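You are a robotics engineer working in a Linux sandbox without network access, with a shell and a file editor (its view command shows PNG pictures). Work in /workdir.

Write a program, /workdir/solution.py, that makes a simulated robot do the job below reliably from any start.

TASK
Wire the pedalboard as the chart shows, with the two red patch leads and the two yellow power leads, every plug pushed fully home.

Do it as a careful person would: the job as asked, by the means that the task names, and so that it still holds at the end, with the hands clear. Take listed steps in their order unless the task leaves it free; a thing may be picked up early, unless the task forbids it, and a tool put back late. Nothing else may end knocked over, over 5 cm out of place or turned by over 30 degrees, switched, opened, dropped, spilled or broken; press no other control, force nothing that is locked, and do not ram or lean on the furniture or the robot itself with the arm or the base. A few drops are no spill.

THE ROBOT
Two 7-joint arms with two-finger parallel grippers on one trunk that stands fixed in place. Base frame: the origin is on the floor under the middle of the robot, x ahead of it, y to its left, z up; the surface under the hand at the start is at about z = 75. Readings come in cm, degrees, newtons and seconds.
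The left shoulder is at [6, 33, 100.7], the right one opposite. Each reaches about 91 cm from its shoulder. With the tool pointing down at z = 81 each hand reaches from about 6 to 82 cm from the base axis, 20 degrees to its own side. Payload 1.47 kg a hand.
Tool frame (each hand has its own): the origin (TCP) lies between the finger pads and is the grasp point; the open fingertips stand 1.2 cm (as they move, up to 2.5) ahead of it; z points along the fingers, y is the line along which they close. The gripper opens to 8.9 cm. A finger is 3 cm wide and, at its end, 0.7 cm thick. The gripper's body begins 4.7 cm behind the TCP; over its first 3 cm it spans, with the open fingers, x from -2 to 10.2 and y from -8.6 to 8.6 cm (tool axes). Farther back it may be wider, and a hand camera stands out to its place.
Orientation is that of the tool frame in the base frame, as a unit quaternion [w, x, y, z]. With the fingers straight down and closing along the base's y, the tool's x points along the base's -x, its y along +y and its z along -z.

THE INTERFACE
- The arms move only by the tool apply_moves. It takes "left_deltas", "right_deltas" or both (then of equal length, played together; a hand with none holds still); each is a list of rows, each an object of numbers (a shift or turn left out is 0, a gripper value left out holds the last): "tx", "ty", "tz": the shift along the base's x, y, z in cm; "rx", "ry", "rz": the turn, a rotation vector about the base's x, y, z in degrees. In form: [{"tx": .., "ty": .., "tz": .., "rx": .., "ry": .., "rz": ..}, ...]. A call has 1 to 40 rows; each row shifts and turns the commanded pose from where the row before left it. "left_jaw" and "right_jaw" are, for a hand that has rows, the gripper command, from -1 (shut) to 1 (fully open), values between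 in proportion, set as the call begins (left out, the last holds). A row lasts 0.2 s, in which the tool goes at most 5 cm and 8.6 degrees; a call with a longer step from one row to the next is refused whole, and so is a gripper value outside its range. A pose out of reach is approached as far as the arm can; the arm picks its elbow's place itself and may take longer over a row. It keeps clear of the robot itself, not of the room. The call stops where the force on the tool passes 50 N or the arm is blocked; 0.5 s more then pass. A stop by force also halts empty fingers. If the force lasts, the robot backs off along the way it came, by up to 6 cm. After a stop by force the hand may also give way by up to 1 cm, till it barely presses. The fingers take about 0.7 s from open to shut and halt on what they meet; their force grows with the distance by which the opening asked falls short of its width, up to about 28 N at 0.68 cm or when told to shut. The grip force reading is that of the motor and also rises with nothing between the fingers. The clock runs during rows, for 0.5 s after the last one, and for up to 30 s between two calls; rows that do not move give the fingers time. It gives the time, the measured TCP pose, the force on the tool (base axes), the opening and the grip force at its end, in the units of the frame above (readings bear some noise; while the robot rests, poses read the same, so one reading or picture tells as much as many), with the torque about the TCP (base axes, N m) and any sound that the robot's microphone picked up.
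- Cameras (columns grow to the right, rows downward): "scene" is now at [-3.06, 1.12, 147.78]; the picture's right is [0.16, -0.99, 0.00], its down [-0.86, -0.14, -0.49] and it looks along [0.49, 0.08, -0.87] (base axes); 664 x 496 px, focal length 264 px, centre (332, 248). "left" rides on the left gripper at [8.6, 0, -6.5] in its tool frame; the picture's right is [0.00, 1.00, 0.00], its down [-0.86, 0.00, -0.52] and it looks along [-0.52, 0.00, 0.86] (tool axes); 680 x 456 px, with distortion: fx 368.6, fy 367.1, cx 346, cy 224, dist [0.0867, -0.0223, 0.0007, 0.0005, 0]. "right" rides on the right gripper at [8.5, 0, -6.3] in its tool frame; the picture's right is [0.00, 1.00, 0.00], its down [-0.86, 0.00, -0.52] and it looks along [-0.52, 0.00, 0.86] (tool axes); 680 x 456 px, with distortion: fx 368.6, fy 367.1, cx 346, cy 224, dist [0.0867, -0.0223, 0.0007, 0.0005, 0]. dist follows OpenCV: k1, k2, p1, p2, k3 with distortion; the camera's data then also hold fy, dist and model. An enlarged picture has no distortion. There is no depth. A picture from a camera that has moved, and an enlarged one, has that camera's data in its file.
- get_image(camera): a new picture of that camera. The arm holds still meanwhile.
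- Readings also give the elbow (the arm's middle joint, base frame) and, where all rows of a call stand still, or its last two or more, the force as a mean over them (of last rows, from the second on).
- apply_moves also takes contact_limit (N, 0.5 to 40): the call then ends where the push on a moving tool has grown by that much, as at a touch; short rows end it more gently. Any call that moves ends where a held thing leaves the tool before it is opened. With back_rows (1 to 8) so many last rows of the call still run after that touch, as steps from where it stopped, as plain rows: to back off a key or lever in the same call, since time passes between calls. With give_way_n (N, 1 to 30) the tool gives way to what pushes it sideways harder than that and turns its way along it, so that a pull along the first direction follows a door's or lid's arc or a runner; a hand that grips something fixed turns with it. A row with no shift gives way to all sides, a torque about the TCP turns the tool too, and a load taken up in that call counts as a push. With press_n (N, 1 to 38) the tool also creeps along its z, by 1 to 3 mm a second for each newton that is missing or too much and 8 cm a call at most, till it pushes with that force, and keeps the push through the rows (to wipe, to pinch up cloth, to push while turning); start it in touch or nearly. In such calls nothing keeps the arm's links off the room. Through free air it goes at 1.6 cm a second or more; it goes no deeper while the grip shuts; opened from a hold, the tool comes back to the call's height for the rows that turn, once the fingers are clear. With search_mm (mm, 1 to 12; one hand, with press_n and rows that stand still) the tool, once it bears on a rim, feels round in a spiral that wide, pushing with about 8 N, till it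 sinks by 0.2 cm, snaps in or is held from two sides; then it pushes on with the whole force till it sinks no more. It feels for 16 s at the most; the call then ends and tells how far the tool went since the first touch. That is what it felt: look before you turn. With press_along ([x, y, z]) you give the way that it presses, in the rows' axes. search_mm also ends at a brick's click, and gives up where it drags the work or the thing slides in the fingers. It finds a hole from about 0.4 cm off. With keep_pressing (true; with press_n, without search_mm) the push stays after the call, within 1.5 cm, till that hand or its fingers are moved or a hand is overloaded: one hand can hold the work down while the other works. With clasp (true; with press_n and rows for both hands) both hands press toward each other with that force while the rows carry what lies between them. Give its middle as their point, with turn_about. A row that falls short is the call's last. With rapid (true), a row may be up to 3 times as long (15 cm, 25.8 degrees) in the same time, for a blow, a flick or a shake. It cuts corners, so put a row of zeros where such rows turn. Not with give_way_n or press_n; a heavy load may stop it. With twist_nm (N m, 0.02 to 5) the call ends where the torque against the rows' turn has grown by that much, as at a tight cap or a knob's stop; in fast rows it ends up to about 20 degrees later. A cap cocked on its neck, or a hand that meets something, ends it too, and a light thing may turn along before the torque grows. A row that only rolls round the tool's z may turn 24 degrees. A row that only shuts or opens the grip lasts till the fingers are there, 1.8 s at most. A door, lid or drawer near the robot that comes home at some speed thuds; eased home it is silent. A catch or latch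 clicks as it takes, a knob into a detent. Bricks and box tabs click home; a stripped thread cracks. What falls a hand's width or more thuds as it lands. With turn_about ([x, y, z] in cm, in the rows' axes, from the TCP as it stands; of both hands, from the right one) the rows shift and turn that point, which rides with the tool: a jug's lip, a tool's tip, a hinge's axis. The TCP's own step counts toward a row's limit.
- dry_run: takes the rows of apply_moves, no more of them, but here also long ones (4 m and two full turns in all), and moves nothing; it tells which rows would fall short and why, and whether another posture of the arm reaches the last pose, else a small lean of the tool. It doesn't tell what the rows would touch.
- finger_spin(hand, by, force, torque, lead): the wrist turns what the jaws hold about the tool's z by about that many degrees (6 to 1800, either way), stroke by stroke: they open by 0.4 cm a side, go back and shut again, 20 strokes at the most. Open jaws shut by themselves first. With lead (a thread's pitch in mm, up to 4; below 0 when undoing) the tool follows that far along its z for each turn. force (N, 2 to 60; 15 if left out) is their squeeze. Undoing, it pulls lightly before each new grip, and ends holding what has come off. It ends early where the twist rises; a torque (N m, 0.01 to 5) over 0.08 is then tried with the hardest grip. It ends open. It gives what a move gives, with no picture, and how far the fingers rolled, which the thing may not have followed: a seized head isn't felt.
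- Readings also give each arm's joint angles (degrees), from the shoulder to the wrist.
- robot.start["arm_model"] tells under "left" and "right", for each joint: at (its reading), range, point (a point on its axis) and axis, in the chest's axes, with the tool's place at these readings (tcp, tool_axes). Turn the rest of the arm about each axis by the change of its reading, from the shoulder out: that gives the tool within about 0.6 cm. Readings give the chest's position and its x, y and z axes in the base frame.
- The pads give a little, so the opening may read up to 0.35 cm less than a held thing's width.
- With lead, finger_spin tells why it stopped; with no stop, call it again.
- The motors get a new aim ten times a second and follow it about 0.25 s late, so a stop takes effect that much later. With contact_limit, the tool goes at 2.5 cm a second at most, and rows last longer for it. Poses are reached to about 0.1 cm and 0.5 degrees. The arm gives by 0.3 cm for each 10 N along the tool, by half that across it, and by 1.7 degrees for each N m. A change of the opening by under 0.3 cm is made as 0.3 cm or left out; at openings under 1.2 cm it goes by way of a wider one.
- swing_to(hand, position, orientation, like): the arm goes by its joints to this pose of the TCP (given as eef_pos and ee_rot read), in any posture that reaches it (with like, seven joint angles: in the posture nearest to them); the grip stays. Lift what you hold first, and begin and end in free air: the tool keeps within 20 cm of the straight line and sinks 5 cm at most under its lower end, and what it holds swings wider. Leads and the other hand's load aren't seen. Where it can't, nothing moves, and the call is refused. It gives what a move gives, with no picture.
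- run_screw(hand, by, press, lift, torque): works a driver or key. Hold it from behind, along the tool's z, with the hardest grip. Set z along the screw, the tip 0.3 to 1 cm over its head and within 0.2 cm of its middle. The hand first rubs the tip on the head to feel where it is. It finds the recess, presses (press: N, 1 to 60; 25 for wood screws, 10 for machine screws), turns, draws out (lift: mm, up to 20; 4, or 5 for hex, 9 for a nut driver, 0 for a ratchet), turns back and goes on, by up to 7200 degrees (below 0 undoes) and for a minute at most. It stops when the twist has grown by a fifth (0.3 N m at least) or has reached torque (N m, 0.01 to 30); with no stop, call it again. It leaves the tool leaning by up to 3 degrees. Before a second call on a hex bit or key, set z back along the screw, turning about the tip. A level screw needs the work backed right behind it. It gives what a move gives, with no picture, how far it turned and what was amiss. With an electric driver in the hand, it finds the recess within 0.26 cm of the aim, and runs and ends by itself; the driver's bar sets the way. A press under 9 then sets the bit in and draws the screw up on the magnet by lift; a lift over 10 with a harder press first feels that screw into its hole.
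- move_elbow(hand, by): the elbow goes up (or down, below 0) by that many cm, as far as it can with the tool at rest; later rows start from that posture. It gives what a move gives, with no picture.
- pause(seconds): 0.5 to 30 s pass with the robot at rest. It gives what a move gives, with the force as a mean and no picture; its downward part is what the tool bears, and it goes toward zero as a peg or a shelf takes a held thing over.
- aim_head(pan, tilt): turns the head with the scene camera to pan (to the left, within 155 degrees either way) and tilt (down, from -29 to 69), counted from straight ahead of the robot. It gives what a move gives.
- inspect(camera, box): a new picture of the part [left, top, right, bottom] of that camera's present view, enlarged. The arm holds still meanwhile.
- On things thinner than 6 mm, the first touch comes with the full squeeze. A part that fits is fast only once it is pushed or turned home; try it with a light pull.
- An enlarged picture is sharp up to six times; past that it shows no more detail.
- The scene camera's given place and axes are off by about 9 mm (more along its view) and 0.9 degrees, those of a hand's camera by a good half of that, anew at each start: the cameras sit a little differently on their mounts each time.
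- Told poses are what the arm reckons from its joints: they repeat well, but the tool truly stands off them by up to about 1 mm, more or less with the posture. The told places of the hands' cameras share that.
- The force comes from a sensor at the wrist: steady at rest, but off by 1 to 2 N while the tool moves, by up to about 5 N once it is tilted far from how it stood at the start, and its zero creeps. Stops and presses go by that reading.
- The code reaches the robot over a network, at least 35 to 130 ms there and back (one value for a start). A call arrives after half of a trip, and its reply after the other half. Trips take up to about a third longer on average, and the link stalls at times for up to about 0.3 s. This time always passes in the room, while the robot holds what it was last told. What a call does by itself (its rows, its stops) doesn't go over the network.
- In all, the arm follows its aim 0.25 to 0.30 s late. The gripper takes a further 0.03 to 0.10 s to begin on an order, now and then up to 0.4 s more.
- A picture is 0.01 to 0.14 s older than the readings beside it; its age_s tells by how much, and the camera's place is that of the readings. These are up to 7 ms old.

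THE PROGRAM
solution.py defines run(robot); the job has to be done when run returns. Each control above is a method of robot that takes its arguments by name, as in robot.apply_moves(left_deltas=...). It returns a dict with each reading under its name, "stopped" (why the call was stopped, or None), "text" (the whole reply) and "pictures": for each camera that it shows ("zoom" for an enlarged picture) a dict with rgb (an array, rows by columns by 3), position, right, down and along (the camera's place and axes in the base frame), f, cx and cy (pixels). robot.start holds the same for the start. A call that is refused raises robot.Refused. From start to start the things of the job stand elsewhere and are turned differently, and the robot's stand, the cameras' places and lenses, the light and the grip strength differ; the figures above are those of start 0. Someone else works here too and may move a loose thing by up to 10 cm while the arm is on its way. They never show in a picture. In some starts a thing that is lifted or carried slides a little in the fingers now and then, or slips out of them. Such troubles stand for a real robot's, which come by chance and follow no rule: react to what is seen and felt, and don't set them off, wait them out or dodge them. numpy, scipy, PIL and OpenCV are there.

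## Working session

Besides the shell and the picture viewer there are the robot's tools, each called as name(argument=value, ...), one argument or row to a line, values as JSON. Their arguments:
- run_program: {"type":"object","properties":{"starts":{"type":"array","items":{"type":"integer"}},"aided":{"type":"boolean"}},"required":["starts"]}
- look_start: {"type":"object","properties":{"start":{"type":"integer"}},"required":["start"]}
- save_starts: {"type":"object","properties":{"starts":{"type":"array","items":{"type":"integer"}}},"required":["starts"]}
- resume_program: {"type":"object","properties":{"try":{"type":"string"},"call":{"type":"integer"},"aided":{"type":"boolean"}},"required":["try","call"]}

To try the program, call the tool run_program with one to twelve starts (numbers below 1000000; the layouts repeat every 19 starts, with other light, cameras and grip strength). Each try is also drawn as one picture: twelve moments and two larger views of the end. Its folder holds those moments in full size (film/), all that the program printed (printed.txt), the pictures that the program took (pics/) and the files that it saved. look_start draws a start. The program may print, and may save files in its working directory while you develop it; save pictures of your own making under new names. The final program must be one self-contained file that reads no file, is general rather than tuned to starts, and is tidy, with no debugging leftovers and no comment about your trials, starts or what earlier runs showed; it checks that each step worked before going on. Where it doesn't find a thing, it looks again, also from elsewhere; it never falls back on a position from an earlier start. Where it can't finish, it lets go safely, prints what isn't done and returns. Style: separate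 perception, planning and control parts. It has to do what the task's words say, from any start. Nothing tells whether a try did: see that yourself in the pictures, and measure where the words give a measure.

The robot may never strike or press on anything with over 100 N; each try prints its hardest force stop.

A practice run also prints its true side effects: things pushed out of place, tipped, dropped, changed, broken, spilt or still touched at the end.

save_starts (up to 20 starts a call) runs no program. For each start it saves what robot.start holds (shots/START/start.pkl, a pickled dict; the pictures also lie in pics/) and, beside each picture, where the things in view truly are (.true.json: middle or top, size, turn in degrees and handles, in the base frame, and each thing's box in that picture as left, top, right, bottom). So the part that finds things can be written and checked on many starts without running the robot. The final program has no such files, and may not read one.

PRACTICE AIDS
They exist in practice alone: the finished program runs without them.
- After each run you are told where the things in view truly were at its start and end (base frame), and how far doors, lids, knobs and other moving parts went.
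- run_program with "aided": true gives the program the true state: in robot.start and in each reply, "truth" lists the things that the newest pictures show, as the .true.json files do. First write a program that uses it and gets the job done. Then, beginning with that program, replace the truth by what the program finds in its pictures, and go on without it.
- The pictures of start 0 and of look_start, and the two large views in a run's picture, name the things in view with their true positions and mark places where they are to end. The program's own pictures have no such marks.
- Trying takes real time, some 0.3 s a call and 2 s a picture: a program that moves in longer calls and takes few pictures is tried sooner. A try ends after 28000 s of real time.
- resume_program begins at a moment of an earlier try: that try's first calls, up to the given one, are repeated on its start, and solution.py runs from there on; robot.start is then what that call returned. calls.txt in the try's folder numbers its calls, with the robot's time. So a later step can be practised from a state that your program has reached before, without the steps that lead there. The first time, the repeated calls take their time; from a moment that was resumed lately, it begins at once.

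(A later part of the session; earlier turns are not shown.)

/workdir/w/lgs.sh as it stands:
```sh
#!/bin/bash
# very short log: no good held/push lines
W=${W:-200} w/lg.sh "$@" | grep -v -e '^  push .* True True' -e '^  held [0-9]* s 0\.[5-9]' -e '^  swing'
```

```bash
cd /workdir; cat w/lg.sh; for s in 192 198 202; do echo "=== $s"; W=230 w/lgs.sh runs/027_start$s; done
```

```text
#!/bin/bash
# short log
for d in "$@"; do echo "=== $d"; grep -v -e '    carry' -e '    park' -e 'stops so far' -e '^CAL' -e '  close (' -e '^  \[[0-9]*\] \[.stopped' $d/log.txt | sed -e 's/ call [0-9]* t [0-9.]* board [-0-9. ]*\[/ [/' -e "s/'//g" -e 's/ | .*//' -e 's/; the commanded pose.*//' -e 's/ {.*//' -e 's/r:fuzz OUT-chorus IN, /R1 /' -e 's/r:chorus OUT-delay IN, /R2 /' -e 's/y:delay DC-supply 12V/Y1/' -e 's/y:chorus DC-supply 9V/Y2/' -e 's/the force on the tool changed by as much as was asked.*/TOUCH/' | uniq | cut -c1-${W:-170}; done
=== 192
=== runs/027_start192
SURVEY 1 [r:(10.4,-14.5,106)-(4.6,-12.9,106), r:(10.6,6.7,-104)-(4.7,5.4,-104), y:(24.2,1.4,89)-(18.2,1.1,88), y:(19.1,-6.1,-95)-(25.0,-5.6,-96)]
  TROUBLE 41 stopped in row 11 (left hand): TOUCH
SURVEY 2 [r:(10.6,6.7,-104)-(4.7,5.4,-104), r:(10.4,-14.5,106)-(4.6,-12.9,106), y:(24.2,1.4,89)-(18.2,1.1,88), y:(19.1,-6.1,-95)-(25.0,-5.6,-96)]
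STEP r (10.6,6.7,-104) left -102/2.8 -> chorus IN  @(12.0,29.0)  c0.4
  [59] [heard: thud, stopped in row 5 (left hand): the held thing left the tool
  TROUBLE 59 stopped in row 5 (left hand): the held thing left the tool
  PUTDOWN [left] [0.0]
SURVEY 3 [r:(10.4,-14.5,106)-(4.6,-12.9,106), r:(12.2,6.5,-103)-(5.1,5.4,-97), y:(24.2,1.4,89)-(18.2,1.1,88), y:(19.1,-6.1,-96)-(25.0,-5.6,-96)]
STEP r (12.2,6.5,-103) left -101/2.8 -> chorus IN  @(12.0,29.0)  c0.5
  held 1 s 0.33 dtip [-0.86  2.1 ] pitch 34.3 off [-0.  7.] w 1.32 truth-prior [ 0.24 -0.05  0.36] tilt 133 yaw -35
  TROUBLE 79 the plug has slid too far in the fingers
  PUTDOWN [left] [1.32]
SURVEY 4 [r:(10.4,-14.5,106)-(4.6,-12.9,106), r:(10.1,10.0,-19)-(8.5,17.2,-5), y:(24.2,1.4,89)-(18.2,1.1,88), y:(19.0,-6.1,-96)-(25.0,-5.6,-96)]
STEP r (10.4,-14.5,106) right 107/2.8 -> chorus OUT  @(12.0,-16.6)  c1.2
SURVEY 5 [r:chorus OUT-(12.3,-10.2,-71), r:(10.2,10.0,-18)-(8.6,17.2,-5), y:(24.2,1.4,88)-(18.2,1.1,88), y:(19.0,-6.1,-96)-(25.0,-5.6,-96)]
STEP r (12.3,-10.2,-71) left -70/2.8 -> delay IN    c0.7
SURVEY 6 [R2 r:(10.1,10.0,-19)-(8.5,17.2,-4), y:(24.2,1.4,88)-(18.2,1.1,88), y:(19.0,-6.1,-96)-(25.0,-5.6,-96)]
STEP r (10.1,10.0,-19) left -198/2.8 -> chorus IN  @(12.0,29.0)  c7.2
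SURVEY 7 [r:chorus IN-(13.0,21.6,74), R2 y:(24.2,1.4,88)-(18.2,1.1,88), y:(19.0,-6.1,-96)-(25.0,-5.6,-96)]
STEP r (13.0,21.6,74) left 76/2.8 -> fuzz OUT    c0.7
SURVEY 8 [R1 R2 y:(24.2,1.4,88)-(18.2,1.1,89), y:(19.1,-6.1,-95)-(25.1,-5.7,-95)]
STEP y hook(20.5,-13.4) right -86/0.0 ->  (16.7,-30.8)  via (16.4,-31.9) TOW 7 c9.6
  [256] [heard: thud, thud]
SURVEY 9 [R1 R2 y:(23.3,-17.4,99)-(21.7,-18.0,110)]
HANDVIEW 10 [R1 R2 y:(23.3,-17.4,97)-(21.6,-18.0,105)]
HANDVIEW 11 [R1 R2 y:(23.3,-17.4,97)-(21.7,-17.9,109)]
STEP y hook(17.3,-31.3) right -68/0.0 ->  (13.6,-32.0)  via (12.4,-32.2) TOW 13 c35.4
  TROUBLE 281 stopped in row 4 (right hand): TOUCH
SURVEY 12 [R1 R2 y:(25.1,-25.5,145)-(27.0,-25.5,138)]
HANDVIEW 13 [R1 r:chorus OUT-delay IN]
HANDVIEW 14 [R1 R2 y:(26.5,-28.1,162)]
STEP y hook(13.7,-33.5) right -31/0.0 ->  (9.9,-33.0)  via (8.7,-32.9) TOW 9 c46.3
SURVEY 15 [R1 R2 y:(25.4,-33.2,166)-(24.1,-31.9,175)]
HANDVIEW 16 [R1 r:chorus OUT-delay IN]
HANDVIEW 17 [R1 R2 y:(25.6,-33.2,158)-(24.2,-32.0,169)]
SURVEY 18 [R1 R2 y:(25.4,-33.2,166)-(24.1,-31.9,175)]
HANDVIEW 19 [R1 r:chorus OUT-delay IN]
HANDVIEW 20 [R1 R2 y:(25.5,-33.1,158)-(24.1,-31.9,170)]
SURVEY 21 [R1 R2 y:(25.4,-33.2,165)-(24.1,-31.9,175)]
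HANDVIEW 22 [R1 r:chorus OUT-delay IN]
HANDVIEW 23 [R1 R2 y:(25.5,-33.2,157)-(24.2,-31.9,170)]
SURVEY 24 [R1 R2 y:(25.4,-33.2,165)-(24.1,-31.9,175)]
HANDVIEW 25 [R1 r:chorus OUT-delay IN]
HANDVIEW 26 [R1 R2 y:(25.6,-33.1,158)-(24.2,-31.9,170)]
END real 1264 s
=== 198
=== runs/027_start198
SURVEY 1 [r:(11.2,-19.7,91)-(5.2,-19.8,90), r:(9.4,16.9,-98)-(3.4,16.2,-99), y:(21.0,13.1,-115)-(15.5,10.7,-116), y:(20.7,-6.6,87)-(14.7,-7.0,89)]
  TROUBLE 42 stopped in row 10 (left hand): TOUCH
SURVEY 2 [r:(5.2,-19.8,90)-(11.3,-19.7,90), r:(9.3,16.9,-98)-(3.4,16.2,-99), y:(21.0,13.1,-115)-(15.5,10.7,-116), y:(20.8,-6.6,88)-(14.8,-7.0,89)]
STEP r (11.3,-19.7,90) right 92/2.8 -> chorus OUT  @(12.0,-16.6)  c4.1
SURVEY 3 [r:chorus OUT-(12.1,-10.3,-71), r:(9.4,16.9,-98)-(3.4,16.2,-99), y:(21.0,13.1,-115)-(15.5,10.7,-116), y:(22.8,-9.5,141)-(15.9,-8.2,65)]
STEP r (12.1,-10.3,-71) left -70/2.8 -> delay IN    c0.6
SURVEY 4 [R2 r:(9.4,16.9,-98)-(3.4,16.2,-99), y:(21.0,13.1,-115)-(15.5,10.7,-116), y:(22.8,-9.5,141)-(15.9,-8.2,66)]
STEP y (22.8,-9.5,141) right 143/2.4 -> delay DC+supply 12V (8.0,-38.0) @(14.9,-10.9) via (23.2,-9.1) c3.3
SURVEY 5 [R2 r:(9.4,16.9,-98)-(3.4,16.2,-98), y:(21.0,13.1,-115)-(15.5,10.7,-116)]
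  far None spot (14.9,-10.9) hand (7.8,-37.9) None None
SURVEY 6 [R2 r:(9.4,16.9,-98)-(3.4,16.2,-99), y:(21.0,13.1,-115)-(15.5,10.7,-116)]
  far None spot (23.4,-24.6) hand (8.0,-48.0) None None
SURVEY 7 [R2 r:(9.4,16.9,-98)-(3.4,16.2,-98), y:(21.0,13.1,-115)-(15.5,10.7,-116)]
  far None spot (23.7,-23.2) hand (8.0,-0.0) None None
SURVEY 8 [R2 r:(9.4,16.9,-98)-(3.4,16.2,-99), y:(21.0,13.1,-115)-(15.5,10.7,-116), y:(1.2,-21.5,62)]
  far None spot (23.8,-24.9) hand (8.0,-48.0) None None
SURVEY 9 [R2 r:(9.4,16.9,-98)-(3.4,16.2,-99), y:(21.0,13.1,-115)-(15.5,10.7,-116)]
  far None spot (23.8,-23.1) hand (8.0,0.0) None None
SURVEY 10 [R2 r:(9.3,16.9,-99)-(3.4,16.2,-99), y:(21.0,13.1,-115)-(15.5,10.7,-116), y:(1.5,-21.4,61)]
  far None spot (23.8,-24.9) hand (8.1,-48.0) None None
  held 3 s 0.46 dtip [ 0.05 -0.05] pitch -0.4 off [-1. -6.] w 1.01 truth-prior [-0.08 -0.02 -0.  ] tilt 90 yaw -1
SURVEY 11 [R2 r:(9.4,16.9,-98)-(3.4,16.2,-99), y:(21.0,13.2,-115)-(15.5,10.7,-116), y:supply 12V]
HANDVIEW 12 [r:fuzz IN-(9.4,16.9,-99), R2 y:(15.6,10.6,-117)-(21.0,13.1,-115), y:supply 12V]
HANDVIEW 13 [R2 r:(9.4,17.1,-97)-(3.5,16.4,-98), y:supply 12V-(1.5,-18.9,2), y:(21.0,13.2,-113)-(15.6,10.7,-114)]
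STEP y (15.6,10.7,-114) right 67/2.4 ->  (17.4,7.2)  via (17.4,7.2) TOW 40 c25.7
SURVEY 14 [R2 r:(9.4,16.9,-98)-(3.4,16.2,-99), y:supply 12V-(1.5,-18.8,8), y:(21.5,13.1,-105)-(17.5,8.3,-108)]
STEP y (17.5,8.3,-108) right 72/2.4 ->  (19.2,6.3)  via (19.2,6.3) TOW 40 c23.9
SURVEY 15 [R2 r:(9.4,16.9,-98)-(3.4,16.2,-99), y:supply 12V-(1.5,-18.8,8), y:(21.7,9.8,-97)-(18.9,6.9,-102)]
STEP r (9.4,16.9,-98) left -97/2.8 -> fuzz OUT  @(12.0,33.8)  c27.8
SURVEY 16 [r:fuzz OUT-(12.5,27.0,70), R2 y:supply 12V-(1.5,-18.9,22), y:(21.8,9.6,-97)-(19.1,6.7,-102)]
STEP r (12.5,27.0,70) left 72/2.8 -> chorus IN    c1.5
SURVEY 17 [R1 R2 y:supply 12V-(1.5,-18.9,14), y:(21.8,9.6,-97)-(19.1,6.8,-103)]
STEP y supply 12V left 1/2.0 -> delay DC+supply 12V (18.0,44.0) @(11.1,16.9) via (4.4,-18.6) c22.6
  [326] [heard: pop]
  pull 0.91:-4/1 0.77:-6/2 0.02:1/4 -0.18:-0/3 -0.53:-0/3 -1.45:-1/3
SURVEY 18 [R1 R2 y:(21.9,9.6,-97)-(19.4,7.0,-105), y:(17.9,10.6,-93)]
  far (17.9,10.6,-93) spot (11.1,16.9) hand (18.2,44.1) trail 34.2 [right -91/2.4 c6.3, right 88/2.4 c9.8]
SURVEY 19 [R1 R2 y:(19.4,7.0,-105)-(21.8,9.6,-97), y:(17.9,10.6,-93)]
  far (17.9,10.6,-93) spot (18.2,18.3) hand (22.0,46.0) trail 36.2 [right -91/2.4 c6.2, right 88/2.4 c9.7]
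  TROUBLE 346 the fingers shut to 0.0 cm
SURVEY 20 [R1 R2 y:(23.0,10.4,-121)-(24.1,11.6,-115), y:(21.5,17.8,-99)]
  far (21.5,17.8,-99) spot (18.2,18.3) hand (22.0,46.0) trail 28.7 [right -97/2.4 c2.8, right 82/2.4 c6.5]
  held 7 s 0.41 dtip [-0.04  0.08] pitch -0.7 off [-3. -3.] w 0.97 truth-prior [-0.07  0.09  0.04] tilt 90 yaw 1
SURVEY 21 [R1 R2 Y1, y:(25.0,12.3,-131)]
HANDVIEW 22 [R1 R2 Y1, y:(25.1,12.3,-138)-(26.3,12.8,-118)]
STEP y hook(17.0,24.4) left -124/0.0 ->  (13.6,26.0)  via (12.5,26.5) TOW -7 c20.5
SURVEY 23 [R1 R2 Y1, y:(28.5,24.3,-137)-(8.8,40.4,41)]
STEP y (8.8,40.4,41) left 43/2.4 -> chorus DC+supply 9V (16.0,48.0) @(28.9,23.9) via (8.4,40.8) c26.7
  [431] [heard: thud, thud, thud]
  close None
  TROUBLE 433 the plug isnt where it was seen
SURVEY 24 [R1 R2 Y1]
HANDVIEW 25 [R1 R2 Y1]
HANDVIEW 26 [R1 R2 Y1]
SURVEY 27 [R1 R2 Y1]
HANDVIEW 28 [R1 R2 Y1]
HANDVIEW 29 [R1 R2 Y1]
SURVEY 30 [R1 R2 Y1]
HANDVIEW 31 [R1 R2 Y1]
HANDVIEW 32 [R1 R2 Y1]
SURVEY 33 [R1 R2 Y1]
HANDVIEW 34 [R1 R2 Y1]
HANDVIEW 35 [R1 R2 Y1]
END real 1640 s
=== 202
=== runs/027_start202
SURVEY 1 [r:(3.4,14.8,-86)-(9.5,14.5,-88), r:(3.5,-8.5,80)-(9.9,-7.6,82), y:(8.2,3.2,88)-(14.2,3.6,88), y:(16.9,17.9,-62)-(11.8,21.1,-58)]
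  TROUBLE 44 stopped in row 10 (right hand): TOUCH
SURVEY 2 [r:(3.4,14.8,-86)-(9.5,14.6,-88), r:(3.5,-8.5,81)-(9.9,-7.6,82), y:(8.2,3.2,88)-(14.2,3.6,88), y:(16.9,17.9,-62)-(11.7,21.1,-58)]
STEP r (9.5,14.6,-88) left -87/2.8 -> fuzz OUT  @(12.0,33.8)  c3.8
SURVEY 3 [r:fuzz OUT-(12.1,27.3,70), r:(3.6,-8.6,80)-(9.9,-7.6,83), y:(8.2,3.2,88)-(14.2,3.6,88), y:(11.7,21.1,-62)-(16.9,17.8,-65)]
STEP r (12.1,27.3,70) left 72/2.8 -> chorus IN    c1.2
SURVEY 4 [R1 r:(3.6,-8.6,80)-(9.9,-7.6,84), y:(8.2,3.2,88)-(14.2,3.6,88), y:(12.5,21.4,-61)-(14.1,20.7,-51)]
STEP r (9.9,-7.6,84)^ right 85/2.8 -> chorus OUT  @(12.0,-16.6)  c15.4
SURVEY 5 [R1 r:chorus OUT-(11.6,-13.1,-72), y:(14.2,3.6,88)-(8.2,3.2,87), y:(12.5,21.4,-61)-(14.1,20.8,-52)]
STEP r (11.6,-13.1,-72)^ left -71/2.8 -> delay IN    c2.8
  close None
  TROUBLE 182 the plug isnt where it was seen
SURVEY 6 [R1 r:chorus OUT-(11.6,-13.1,-72), y:(14.2,3.6,88)-(8.2,3.2,87), y:(12.5,21.4,-61)-(14.1,20.7,-51)]
STEP r (11.6,-13.1,-72)^ right -71/2.8 -> delay IN    c6.7
  close None
  held 4 s 0.26 dtip [0.06 0.35] pitch 5.7 off [1. 3.] w 1.33 truth-prior [-2.07 -0.    0.06] tilt 90 yaw -0
  push delay IN True False n 21 peak 18.4 end(u,v,h) [-3.76 -0.2   0.05]
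  TROUBLE 226 stopped in row 1 (right hand): TOUCH
SURVEY 7 [R1 R2 y:(14.7,4.0,88)-(8.6,3.5,88), y:(12.7,21.8,-61)-(14.3,21.2,-52)]
STEP r delay IN left 2/2.4 -> delay IN   RESEAT c-20.0
SURVEY 8 [R1 R2 y:(14.7,4.0,88)-(8.7,3.0,88), y:(12.7,21.8,-61)-(14.3,21.2,-53)]
STEP y hook(12.8,-11.1) right 87/0.0 ->  (14.0,-26.8)  via (14.1,-28.0) TOW 0 c7.5
SURVEY 9 [R1 R2 y:(12.7,21.8,-61)-(14.3,21.2,-52), y:(6.3,-18.6,-3)-(11.9,-11.9,81)]
STEP y hook(20.0,-22.2) right 34/0.0 ->  (19.7,-30.0)  via (19.6,-31.2) TOW 25 c11.4
  [291] [heard: thud, thud]
SURVEY 10 [R1 R2 y:(12.7,21.8,-61)-(14.3,21.2,-52)]
HANDVIEW 11 [R1 R2 y:(12.7,21.8,-61)-(14.2,21.3,-46)]
HANDVIEW 12 [R1 R2 y:(12.8,21.9,-59)-(14.4,21.3,-52)]
STEP y hook(22.8,32.9) left -48/0.0 ->  (21.5,36.4)  via (21.0,37.6) TOW -13 c46.0
SURVEY 13 [R1 R2 y:(12.5,24.1,-67)-(14.1,23.1,-57)]
HANDVIEW 14 [R1 R2 y:(12.4,24.1,-67)-(13.9,23.1,-53)]
HANDVIEW 15 [R1 R2 y:(12.5,24.2,-65)-(14.1,23.2,-57)]
STEP y hook(21.7,36.6) left -54/0.0 ->  (20.0,40.0)  via (19.4,41.0) TOW -13 c56.5
SURVEY 16 [R1 R2 y:(10.2,27.0,-63)-(11.9,26.5,-53)]
HANDVIEW 17 [R1 R2 y:(10.1,27.1,-63)-(11.8,26.6,-48)]
HANDVIEW 18 [R1 R2 y:(10.3,27.2,-60)-(12.0,26.6,-53)]
STEP y hook(19.8,38.6) left -51/0.0 ->  (18.3,42.1)  via (17.8,43.2) TOW -13 c91.4
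SURVEY 19 [R1 R2 y:(9.7,29.6,-64)-(11.3,28.7,-56)]
HANDVIEW 20 [R1 R2 y:(9.7,29.7,-65)-(11.2,28.8,-52)]
HANDVIEW 21 [R1 R2 y:(9.8,29.7,-61)-(11.3,28.8,-56)]
SURVEY 22 [R1 R2 y:(9.7,29.6,-64)-(11.2,28.7,-56)]
HANDVIEW 23 [R1 R2 y:(9.7,29.7,-65)-(11.2,28.8,-52)]
HANDVIEW 24 [R1 R2 y:(9.8,29.7,-61)-(11.3,28.8,-56)]
SURVEY 25 [R1 R2 y:(9.7,29.6,-64)-(11.2,28.7,-56)]
HANDVIEW 26 [R1 R2 y:(9.7,29.7,-64)-(11.1,28.8,-52)]
HANDVIEW 27 [R1 R2 y:(9.8,29.7,-61)-(11.3,28.8,-56)]
SURVEY 28 [R1 R2 y:(9.7,29.6,-64)-(11.2,28.7,-56)]
HANDVIEW 29 [R1 R2 y:(9.7,29.7,-65)-(11.2,28.8,-52)]
HANDVIEW 30 [R1 R2 y:(9.8,29.8,-61)-(11.3,28.8,-57)]
END real 1088 s
```

```bash
cd /workdir; for s in 195 203 206; do W=200 w/lgs.sh runs/027_start$s | grep -v -e '^HANDVIEW' | head -70; done
```

```text
=== runs/027_start195
SURVEY 1 [r:(12.6,14.3,-84)-(6.7,15.3,-83), r:(10.8,-10.7,70)-(5.4,-13.0,69), y:(21.5,-6.2,114)-(16.0,-3.5,116), y:(23.5,10.9,-87)-(17.6,11.4,-87)]
  TROUBLE 41 stopped in row 10 (left hand): TOUCH
SURVEY 2 [r:(12.6,14.3,-84)-(6.7,15.3,-84), r:(10.8,-10.7,70)-(5.4,-13.0,69), y:(21.5,-6.2,114)-(16.0,-3.5,116), y:(23.5,10.9,-87)-(17.6,11.4,-87)]
STEP r (6.7,15.3,-84) right -84/2.8 -> fuzz OUT  @(12.0,-4.2)  c4.2
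SURVEY 3 [r:fuzz OUT-(12.5,2.5,-70), r:(10.9,-10.9,71)-(5.5,-13.1,70), y:(21.6,-6.5,115)-(16.2,-3.8,116), y:(23.8,10.6,-86)-(21.8,11.5,-108)]
STEP r (12.5,2.5,-70) left -72/2.8 -> chorus IN    c0.6
SURVEY 4 [R1 r:(11.0,-11.0,71)-(5.5,-13.2,71), y:(21.7,-6.6,115)-(16.3,-3.9,116), y:(24.0,10.5,-86)-(21.9,11.4,-108)]
STEP y (16.3,-3.9,116) left -64/2.4 ->  (19.5,-4.9)  via (19.5,-4.9) TOW -40 c11.4
SURVEY 5 [R1 r:(5.5,-13.2,70)-(11.2,-11.2,70), y:(24.0,10.5,-86)-(22.0,11.4,-108), y:(17.0,-4.2,98)-(15.2,-3.2,116)]
STEP r (11.2,-11.2,70)^ right 68/2.8 -> delay IN  @(12.0,-21.4)  c15.9
SURVEY 6 [R1 r:delay IN-(12.6,-14.7,-73), y:(24.0,10.5,-86)-(21.9,11.4,-108), y:(13.3,-2.7,99)]
STEP r (12.6,-14.7,-73)^ right -75/2.8 -> chorus OUT    c3.3
SURVEY 9 [R1 R2 y:(13.4,-2.7,98)-(15.1,-4.4,81), y:(24.0,10.5,-86)-(21.9,11.4,-108)]
STEP y hook(12.8,-18.1) right -86/0.0 ->  (12.3,-23.9)  via (12.2,-25.1) TOW 0 c14.6
SURVEY 10 [R1 R2 y:(24.0,10.5,-86)-(21.9,11.4,-108), y:(10.7,-8.8,82)-(4.0,-16.8,-1)]
STEP y (10.7,-8.8,82) right 80/2.4 -> delay DC+supply 12V (24.0,-46.0) @(8.0,-23.0) via (10.6,-8.2) c12.2
SURVEY 11 [R1 R2 y:(24.0,10.5,-86)-(21.9,11.4,-108), y:(15.8,-31.9,49)]
  far (15.8,-31.9,49) spot (8.0,-23.0) hand (24.0,-46.0) trail 16.9 []
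SURVEY 12 [R1 R2 y:(24.0,10.5,-86)-(22.0,11.4,-108)]
  far None spot (17.1,-26.6) hand (26.0,0.1) None None
SURVEY 13 [R1 R2 y:(24.0,10.5,-86)-(22.0,11.4,-107)]
  far None spot (31.6,-20.0) hand (12.0,-0.0) None None
SURVEY 14 [R1 R2 y:(24.0,10.5,-86)-(22.0,11.4,-108)]
  far None spot (32.4,-20.0) hand (17.9,-43.9) None None
SURVEY 15 [R1 R2 y:(24.0,10.5,-86)-(22.0,11.4,-107)]
  far None spot (37.4,-23.8) hand (24.0,-48.0) None None
SURVEY 16 [R1 R2 y:(24.0,10.5,-86)-(22.0,11.4,-107)]
  far None spot (32.1,-19.5) hand (12.1,-0.1) None None
  held 5 s 0.49 dtip [0.04 0.12] pitch 2.3 off [ 7. 11.] w 0.96 truth-prior [-0.02 -0.03  0.  ] tilt 92 yaw -179
SURVEY 17 [R1 R2 y:(24.0,10.5,-86)-(21.9,11.4,-108), y:supply 12V]
STEP y supply 12V left -1/2.0 -> delay DC+supply 12V (8.0,22.0) @(20.8,-2.9) via (16.2,-18.6) c17.2
  [337] [heard: pop]
  pull 1.04:-5/3 0.85:-6/2 0.15:-1/2 -0.15:-0/2 -0.44:-1/2 -0.80:-1/2 -1.43:-1/2
SURVEY 20 [R1 R2 y:(24.0,10.4,-86)-(22.0,11.4,-107)]
  far None spot (20.8,-2.9) hand (8.0,21.9) None None
SURVEY 21 [R1 R2 y:(24.0,10.5,-86)-(21.9,11.4,-107)]
  far None spot (28.5,4.0) hand (14.0,28.0) None None
SURVEY 22 [R1 R2 y:(24.0,10.5,-86)-(22.0,11.4,-108)]
  far None spot (22.7,22.2) hand (8.0,46.0) None None
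SURVEY 23 [R1 R2 y:(24.0,10.5,-85)-(22.0,11.4,-108)]
  far None spot (24.7,22.5) hand (8.1,-0.1) None None
SURVEY 24 [R1 R2 y:(24.0,10.5,-86)-(21.9,11.4,-108), y:(22.7,29.5,17)]
  far (22.7,29.5,17) spot (29.8,17.7) hand (15.9,41.9) trail 13.7 []
SURVEY 25 [R1 R2 y:(24.0,10.5,-85)-(22.0,11.4,-108)]
  far None spot (20.0,25.3) hand (8.1,-0.1) None None
  held 6 s 0.45 dtip [-0.04  0.02] pitch -1.2 off [-8. 11.] w 0.96 truth-prior [-0.14  0.02  0.02] tilt 89 yaw 179
SURVEY 26 [R1 R2 y:(24.0,10.5,-86)-(22.0,11.4,-107), y:delay DC]
STEP y delay DC right -1/2.0 -> delay DC+supply 12V (8.0,-32.0) @(22.3,-7.9) via (4.2,-6.2) c10.3
  [414] [heard: pop]
  pull 1.12:-6/0 0.78:-6/1 0.22:1/1 -0.12:-0/0 -0.44:-0/0 -0.68:-0/0 -1.50:-0/0
SURVEY 29 [R1 R2 y:(24.0,10.5,-86)-(21.9,11.4,-108)]
  far None spot (22.3,-7.9) hand (8.0,-31.9) None None
SURVEY 30 [R1 R2 y:(24.0,10.5,-86)-(21.9,11.4,-108)]
  far None spot (22.5,-22.1) hand (8.1,-46.0) None None
SURVEY 31 [R1 R2 y:(24.0,10.5,-86)-(22.0,11.4,-108)]
  far None spot (24.8,-22.4) hand (8.0,-0.0) None None
SURVEY 32 [R1 R2 y:(24.0,10.5,-86)-(21.9,11.4,-108)]
  far None spot (28.9,-19.2) hand (16.0,-44.0) None None
SURVEY 33 [R1 R2 y:(24.0,10.5,-86)-(21.9,11.4,-108)]
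  far None spot (34.3,-22.9) hand (22.0,-47.9) None None
SURVEY 34 [R1 R2 y:(24.0,10.5,-86)-(21.9,11.4,-108)]
  far None spot (28.7,-18.8) hand (8.0,0.1) None None
  held 7 s 0.47 dtip [-0.13  0.02] pitch 0.1 off [11. 11.] w 0.96 truth-prior [-0.04 -0.03  0.04] tilt 90 yaw 180
SURVEY 35 [R1 R2 y:(24.0,10.5,-86)-(21.9,11.4,-108), y:supply 12V]
STEP y supply 12V right -1/2.0 -> delay DC+supply 12V (18.0,-44.0) @(31.9,-19.7) via (4.2,-18.6) c17.7
  [487] [heard: pop]
  pull 1.13:-6/0 0.90:-6/0 0.23:1/1 0.03:-0/0 -0.35:0/1 -0.62:-0/0 -1.52:0/1
SURVEY 38 [R1 R2 y:(24.0,10.5,-86)-(21.9,11.4,-108)]
  far None spot (31.9,-19.7) hand (18.0,-44.1) None None
=== runs/027_start203
SURVEY 1 [r:(12.0,-8.6,73)-(6.3,-10.4,73), r:(11.3,17.8,-68)-(5.8,20.2,-66), y:(21.9,17.1,-81)-(16.0,18.3,-82), y:(13.9,2.6,106)-(8.0,3.9,105)]
  TROUBLE 42 stopped in row 11 (right hand): TOUCH
SURVEY 2 [r:(12.0,-8.6,72)-(6.3,-10.4,73), r:(11.3,17.8,-67)-(5.8,20.2,-66), y:(21.9,17.1,-81)-(16.0,18.2,-82), y:(13.9,2.6,106)-(8.0,3.9,105)]
STEP r (11.3,17.8,-67) left -66/2.8 -> chorus IN  @(12.0,29.0)  c1.6
SURVEY 3 [r:chorus IN-(12.3,22.3,74), r:(12.0,-8.6,73)-(6.3,-10.4,73), y:(21.9,17.1,-81)-(16.0,18.1,-81), y:(13.9,2.6,106)-(8.0,3.9,105)]
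STEP r (12.3,22.3,74) left 75/2.8 -> fuzz OUT    c0.8
SURVEY 4 [R1 r:(12.0,-8.6,73)-(6.3,-10.4,73), y:(21.9,17.1,-81)-(16.0,18.3,-82), y:(13.9,2.6,106)-(8.0,3.9,105)]
STEP r (12.0,-8.6,73)^ right 74/2.8 -> delay IN  @(12.0,-21.4)  c12.6
SURVEY 5 [R1 r:delay IN-(12.3,-14.8,-72), y:(21.9,17.1,-81)-(16.0,18.3,-82), y:(13.9,2.6,106)-(8.0,3.9,105)]
STEP r (12.3,-14.8,-72) right -71/2.8 -> chorus OUT    c1.3
SURVEY 6 [R1 R2 y:(13.9,2.6,105)-(8.0,3.8,103), y:(21.9,17.1,-81)-(16.0,18.2,-82)]
STEP y hook(16.1,-10.0) right 71/0.0 ->  (18.4,-23.6)  via (18.6,-24.8) TOW 6 c8.7
SURVEY 7 [R1 R2 y:(21.9,17.1,-81)-(16.0,18.3,-82), y:(15.9,-11.3,124)-(7.8,-26.0,7)]
STEP y (16.0,18.3,-82) left -81/2.4 -> chorus DC+supply 9V (22.0,46.0) @(21.9,18.0) via (15.9,17.7) c15.9
SURVEY 8 [R1 R2 y:(15.9,-11.3,124)-(7.8,-26.0,7), y:(19.1,17.3,-72)]
  far (19.1,17.3,-72) spot (21.9,18.0) hand (22.0,45.9) trail 29.4 [right -70/2.4 c0.0, right 109/2.4 c4.0]
SURVEY 9 [R1 R2 Y2, y:(15.9,-11.3,124)-(7.8,-26.1,7)]
STEP y (7.8,-26.1,7) right 188/2.4 ->  (14.5,-18.3)  via (14.5,-18.3) TOW 0 c17.2
SURVEY 10 [R1 R2 Y2, y:(16.3,-11.1,94)-(15.0,-18.8,16)]
STEP y (16.3,-11.1,94) right 95/2.4 -> delay DC+supply 12V (20.0,-46.0) @(14.5,-18.6) via (16.4,-10.5) c13.9
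SURVEY 11 [R1 R2 Y2, y:(16.6,-32.8,40)]
  far (16.6,-32.8,40) spot (14.5,-18.6) hand (20.0,-46.0) trail 14.1 []
SURVEY 12 [R1 R2 Y2, y:(16.9,-19.1,-94)]
  far (16.9,-19.1,-94) spot (17.9,-26.8) hand (25.9,0.1) trail 21.7 []
SURVEY 13 [R1 R2 Y2]
  far None spot (21.2,-16.4) hand (10.0,-42.0) None None
SURVEY 14 [R1 R2 Y2]
  far None spot (30.2,-22.5) hand (20.0,-48.0) None None
SURVEY 15 [R1 R2 Y2, y:(6.4,1.9,156)]
  far None spot (31.2,-20.4) hand (12.0,-0.0) None None
SURVEY 16 [R1 R2 Y2]
  far None spot (31.6,-21.5) hand (18.1,-45.9) None None
  held 7 s 0.47 dtip [-0.15  0.03] pitch -1.7 off [ 0. -2.] w 0.95 truth-prior [-0.05 -0.03 -0.05] tilt 88 yaw -1
SURVEY 17 [R1 R2 Y2, y:supply 12V]
STEP y supply 12V right 1/2.0 -> delay DC+supply 12V (22.0,-32.0) @(7.6,-8.0) via (4.2,-18.6) c17.7
  [380] [heard: pop]
  pull 1.00:-6/0 0.50:-1/0 0.11:-0/0 -0.18:0/0 -0.48:0/0 -0.77:-0/1 -1.50:0/0
SURVEY 20 [R1 R2 Y2]
  far None spot (7.6,-8.0) hand (22.0,-32.0) None None
SURVEY 21 [R1 R2 Y2]
  far None spot (33.8,-13.8) hand (24.1,-40.0) None None
SURVEY 22 [R1 R2 Y2]
  far None spot (38.8,-19.1) hand (26.0,-44.0) None None
SURVEY 23 [R1 R2 Y2]
  far None spot (43.3,-24.0) hand (26.1,-46.0) None None
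SURVEY 24 [R1 R2 Y2]
  far None spot (40.3,-21.2) hand (21.9,0.0) None None
SURVEY 25 [R1 R2 Y2]
  far None spot (40.6,-22.1) hand (26.0,-46.0) None None
  held 8 s 0.46 dtip [-0.05  0.07] pitch 4.3 off [1. 2.] w 0.95 truth-prior [-0.05  0.02 -0.02] tilt 95 yaw 2
SURVEY 26 [R1 R2 Y2, y:supply 12V]
STEP y supply 12V right 1/2.0 -> delay DC+supply 12V (22.0,-32.0) @(7.7,-7.9) via (4.2,-18.6) c20.6
  [453] [heard: pop]
  pull 1.05:-6/1 0.77:-6/0 0.18:0/1 -0.05:-0/0 -0.41:-0/1 -0.68:-0/1 -1.53:-0/0
SURVEY 29 [R1 R2 Y2]
  far None spot (7.7,-7.9) hand (22.0,-32.1) None None
SURVEY 30 [R1 R2 Y2]
  far None spot (33.3,-13.4) hand (20.1,-38.0) None None
SURVEY 31 [R1 R2 Y2]
  far None spot (37.7,-18.6) hand (26.0,-44.0) None None
SURVEY 32 [R1 R2 Y2]
  far None spot (42.5,-23.4) hand (26.0,-46.0) None None
SURVEY 33 [R1 R2 Y2]
  far None spot (39.0,-20.6) hand (19.9,-0.0) None None
SURVEY 34 [R1 R2 Y2]
  far None spot (39.5,-21.5) hand (26.0,-46.0) None None
  held 9 s 0.42 dtip [-0.08  0.06] pitch 1.1 off [-2.  1.] w 0.95 truth-prior [-0.05 -0.06 -0.09] tilt 92 yaw 0
SURVEY 35 [R1 R2 Y2, y:supply 12V]
STEP y supply 12V right 1/2.0 -> delay DC+supply 12V (22.0,-32.0) @(7.7,-7.9) via (4.2,-18.6) c25.4
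=== runs/027_start206
SURVEY 1 [r:(10.7,7.9,-86)-(4.7,8.5,-85), r:(4.9,-13.0,106)-(10.7,-14.6,104), y:(23.6,14.7,-92)-(17.6,14.8,-92), y:(11.3,-4.7,87)-(17.2,-4.1,88)]
  TROUBLE 44 stopped in row 11 (left hand): TOUCH
SURVEY 2 [r:(10.7,7.9,-86)-(4.7,8.5,-85), r:(4.9,-13.0,106)-(10.7,-14.6,104), y:(23.6,14.7,-92)-(17.6,14.8,-92), y:(11.3,-4.7,87)-(17.2,-4.1,88)]
STEP r (10.7,7.9,-86) left -89/2.8 -> chorus IN  @(12.0,29.0)  c3.4
SURVEY 3 [r:chorus IN-(12.2,22.6,73), r:(4.9,-13.0,106)-(10.7,-14.6,104), y:(23.6,14.7,-92)-(17.6,14.8,-92), y:(11.3,-4.7,87)-(17.2,-4.1,88)]
STEP r (12.2,22.6,73) left 71/2.8 -> fuzz OUT    c0.7
SURVEY 4 [R1 r:(4.9,-13.0,106)-(10.6,-14.6,104), y:(23.6,14.7,-92)-(17.6,14.8,-92), y:(11.3,-4.7,87)-(17.2,-4.1,88)]
STEP y (17.2,-4.1,88) right 86/2.4 ->  (18.6,-6.6)  via (18.6,-6.6) TOW -40 c13.4
SURVEY 5 [R1 r:(4.9,-13.0,106)-(10.7,-14.6,104), y:(23.6,14.7,-92)-(17.6,14.8,-92), y:(11.5,-5.0,86)-(13.8,-6.3,73)]
STEP r (10.7,-14.6,104)^ right 102/2.8 -> chorus OUT  @(12.0,-16.6)  c14.2
SURVEY 6 [R1 r:chorus OUT-(12.2,-11.0,-70), y:(23.6,14.7,-92)-(17.6,14.8,-92), y:(11.5,-5.0,86)-(13.2,-6.0,78)]
STEP r (12.2,-11.0,-70)^ right -72/2.8 -> delay IN    c2.7
SURVEY 7 [R1 R2 y:(23.6,14.7,-92)-(17.6,14.8,-92), y:(6.4,-8.5,69)-(8.7,-8.5,54)]
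STEP y hook(15.9,-20.5) right 52/0.0 ->  (12.6,-27.5)  via (12.1,-28.6) TOW 25 c15.5
SURVEY 8 [R1 R2 y:(23.6,14.7,-92)-(17.6,14.8,-92), y:(8.7,-13.2,93)-(10.3,-12.2,84)]
STEP y (17.6,14.8,-92) left -94/2.4 ->  (16.4,21.7)  via (16.4,21.7) TOW 0 c18.2
SURVEY 9 [R1 R2 y:(23.6,15.0,-88)-(16.1,21.5,-84), y:(8.7,-13.2,93)-(10.3,-12.2,83)]
STEP y (16.1,21.5,-84) left -87/2.4 -> delay DC+supply 12V (10.0,40.0) @(23.1,15.3) via (16.1,20.9) c21.0
SURVEY 10 [R1 R2 y:(8.7,-13.2,93)-(10.2,-12.2,84), y:(23.6,15.2,-105)]
  far (23.6,15.2,-105) spot (23.1,15.3) hand (10.0,39.9) trail 28.9 [right -107/2.4 c1.4, right 72/2.4 c4.0]
SURVEY 11 [R1 R2 Y1, y:(8.7,-13.2,93)-(10.3,-12.2,83)]
STEP y hook(12.7,-27.2) right 75/0.0 ->  (23.1,-32.7)  via (24.2,-33.3) TOW -28 c49.9
SURVEY 12 [R1 R2 Y1, y:(10.8,-22.4,60)-(13.3,-21.2,52)]
STEP y (10.8,-22.4,60) right 58/2.1 -> chorus DC+supply 9V (24.0,-48.0) @(13.5,-22.1) via (10.4,-22.0) c7.1
SURVEY 13 [R1 R2 Y1, y:(13.7,-22.0,56)]
  far (13.7,-22.0,56) spot (13.5,-22.1) hand (24.0,-48.0) trail 28.5 [left 54/2.4 c4.0, left -125/2.4 c8.0]
  dry: left hand would fall short: row 5, 6, 7 (row 5: the arm is stretched; short by 2.3 cm and 4.0 degrees; no clear posture reaches the last pose from here; it does with the tool turned by [-9.0, -
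SURVEY 14 [R1 R2 Y1, y:(13.7,-22.0,56)]
  far (13.7,-22.0,56) spot (13.6,-22.0) hand (24.0,-48.0) trail 28.5 [left 54/2.4 c4.0, left -125/2.4 c8.0]
  dry: left hand would fall short: row 5, 6, 7 (row 5: the arm is stretched; short by 2.2 cm and 3.0 degrees; no clear posture reaches the last pose from here; it does with the tool turned by [-9.0, -
SURVEY 15 [R1 R2 Y1, y:(13.8,-22.2,56)]
  far (13.8,-22.2,56) spot (13.6,-22.0) hand (24.0,-48.0) trail 28.3 [left 54/2.4 c4.1, left -125/2.4 c8.1]
  dry: left hand would fall short: row 5, 6, 7 (row 5: the arm is stretched; short by 2.5 cm and 4.0 degrees; no clear posture reaches the last pose from here; it does with the tool turned by [-9.0, -
  dry: left hand would fall short: row 5, 6, 7 (row 5: the arm is stretched; short by 2.2 cm and 1.0 degrees; no clear posture reaches the last pose from here; it does with the tool turned by [-9.0, -
SURVEY 16 [R1 R2 Y1, y:(13.8,-22.2,56)]
  far (13.8,-22.2,56) spot (13.6,-22.0) hand (24.0,-48.0) trail 28.3 [left 54/2.4 c4.1, left -125/2.4 c8.1]
  dry: left hand would fall short: row 5, 6, 7 (row 5: the arm is stretched; short by 2.5 cm and 4.0 degrees; no clear posture reaches the last pose from here; it does with the tool turned by [-9.0, -
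  dry: left hand would fall short: row 5, 6, 7 (row 5: the arm is stretched; short by 2.2 cm and 1.0 degrees; no clear posture reaches the last pose from here; it does with the tool turned by [-9.0, -
SURVEY 17 [R1 R2 Y1, y:(13.8,-22.2,56)]
  far (13.8,-22.2,56) spot (13.6,-22.0) hand (24.0,-48.0) trail 28.3 [left 54/2.4 c4.1, left -125/2.4 c8.1]
  dry: left hand would fall short: row 5, 6, 7 (row 5: the arm is stretched; short by 2.5 cm and 4.0 degrees; no clear posture reaches the last pose from here; it does with the tool turned by [-9.0, -
  dry: left hand would fall short: row 5, 6, 7 (row 5: the arm is stretched; short by 2.2 cm and 1.0 degrees; no clear posture reaches the last pose from here; it does with the tool turned by [-9.0, -
SURVEY 18 [R1 R2 Y1, y:(13.8,-22.2,56)]
  far (13.8,-22.2,56) spot (13.6,-22.0) hand (24.1,-48.0) trail 28.3 [left 54/2.4 c4.1, left -125/2.4 c8.1]
  dry: left hand would fall short: row 5, 6, 7 (row 5: the arm is stretched; short by 2.2 cm and 3.0 degrees; no clear posture reaches the last pose from here; it does with the tool turned by [-9.0, -
  dry: left hand would fall short: row 5, 6, 7 (row 5: the arm is stretched; short by 2.3 cm and 1.0 degrees; no clear posture reaches the last pose from here; it does with the tool turned by [-9.0, -
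SURVEY 19 [R1 R2 Y1, y:supply 9V-(8.1,-16.1,34)]
STEP y supply 9V right -2/2.0 -> chorus DC+supply 9V (26.0,-46.0) @(11.4,-22.1) via (4.2,-22.4) c19.4
  [420] [heard: pop]
  pull 1.06:-7/0 0.79:-7/1 0.19:-1/1 -0.09:-1/2 -0.39:-1/2 -0.69:-1/2 -1.52:-1/2
SURVEY 20 [R1 R2 Y1, y:(13.4,-22.0,49)]
  far (13.4,-22.0,49) spot (11.4,-22.1) hand (25.9,-46.0) trail 27.7 [left 47/2.4 c4.1, left -132/2.4 c8.1]
  dry: left hand would fall short: row 5, 6, 7 (row 5: the arm is stretched; short by 2.4 cm and 3.0 degrees; no clear posture reaches the last pose from here; it does with the tool turned by [-10.0, 
SURVEY 21 [R1 R2 Y1, y:(13.8,-22.6,51)]
  far (13.8,-22.6,51) spot (13.3,-22.1) hand (24.0,-48.0) trail 28.0 [left 49/2.4 c4.3, left -130/2.4 c8.3]
  dry: left hand would fall short: row 5, 6, 7 (row 5: the arm is stretched; short by 2.8 cm and 4.0 degrees; no clear posture reaches the last pose from here; it does with the tool turned by [-10.0, 
SURVEY 22 [R1 R2 Y1, y:(13.7,-22.7,53)]
  far (13.7,-22.7,53) spot (13.4,-22.1) hand (24.0,-48.0) trail 27.9 [left 51/2.4 c4.3, left -128/2.4 c8.3]
  dry: left hand would fall short: row 5, 6, 7 (row 5: the arm is stretched; short by 2.9 cm and 4.0 degrees; no clear posture reaches the last pose from here; it does with the tool turned by [-19.0, 
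  dry: left hand would fall short: row 5, 6, 7 (row 5: the arm is stretched; short by 2.9 cm and 2.0 degrees; no clear posture reaches the last pose from here; it does with the tool turned by [-19.0, 
SURVEY 23 [R1 R2 Y1, y:(13.7,-22.7,53)]
  far (13.7,-22.7,53) spot (13.4,-22.3) hand (24.0,-47.9) trail 27.8 [left 51/2.4 c4.3, left -128/2.4 c8.3]
  dry: left hand would fall short: row 5, 6, 7 (row 5: the arm is stretched; short by 2.9 cm and 4.0 degrees; no clear posture reaches the last pose from here; it does with the tool turned by [-19.0, 
  dry: left hand would fall short: row 5, 6, 7 (row 5: the arm is stretched; short by 2.9 cm and 2.0 degrees; no clear posture reaches the last pose from here; it does with the tool turned by [-19.0, 
SURVEY 24 [R1 R2 Y1, y:(13.7,-22.7,54)]
  far (13.7,-22.7,54) spot (13.4,-22.2) hand (24.0,-48.1) trail 27.9 [left 51/2.4 c4.3, left -128/2.4 c8.3]
  dry: left hand would fall short: row 5, 6, 7 (row 5: the arm is stretched; short by 2.9 cm and 4.0 degrees; no clear posture reaches the last pose from here; it does with the tool turned by [-19.0, 
  dry: left hand would fall short: row 5, 6, 7 (row 5: the arm is stretched; short by 2.9 cm and 2.0 degrees; no clear posture reaches the last pose from here; it does with the tool turned by [-19.0, 
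SURVEY 25 [R1 R2 Y1, y:(13.7,-22.7,53)]
```

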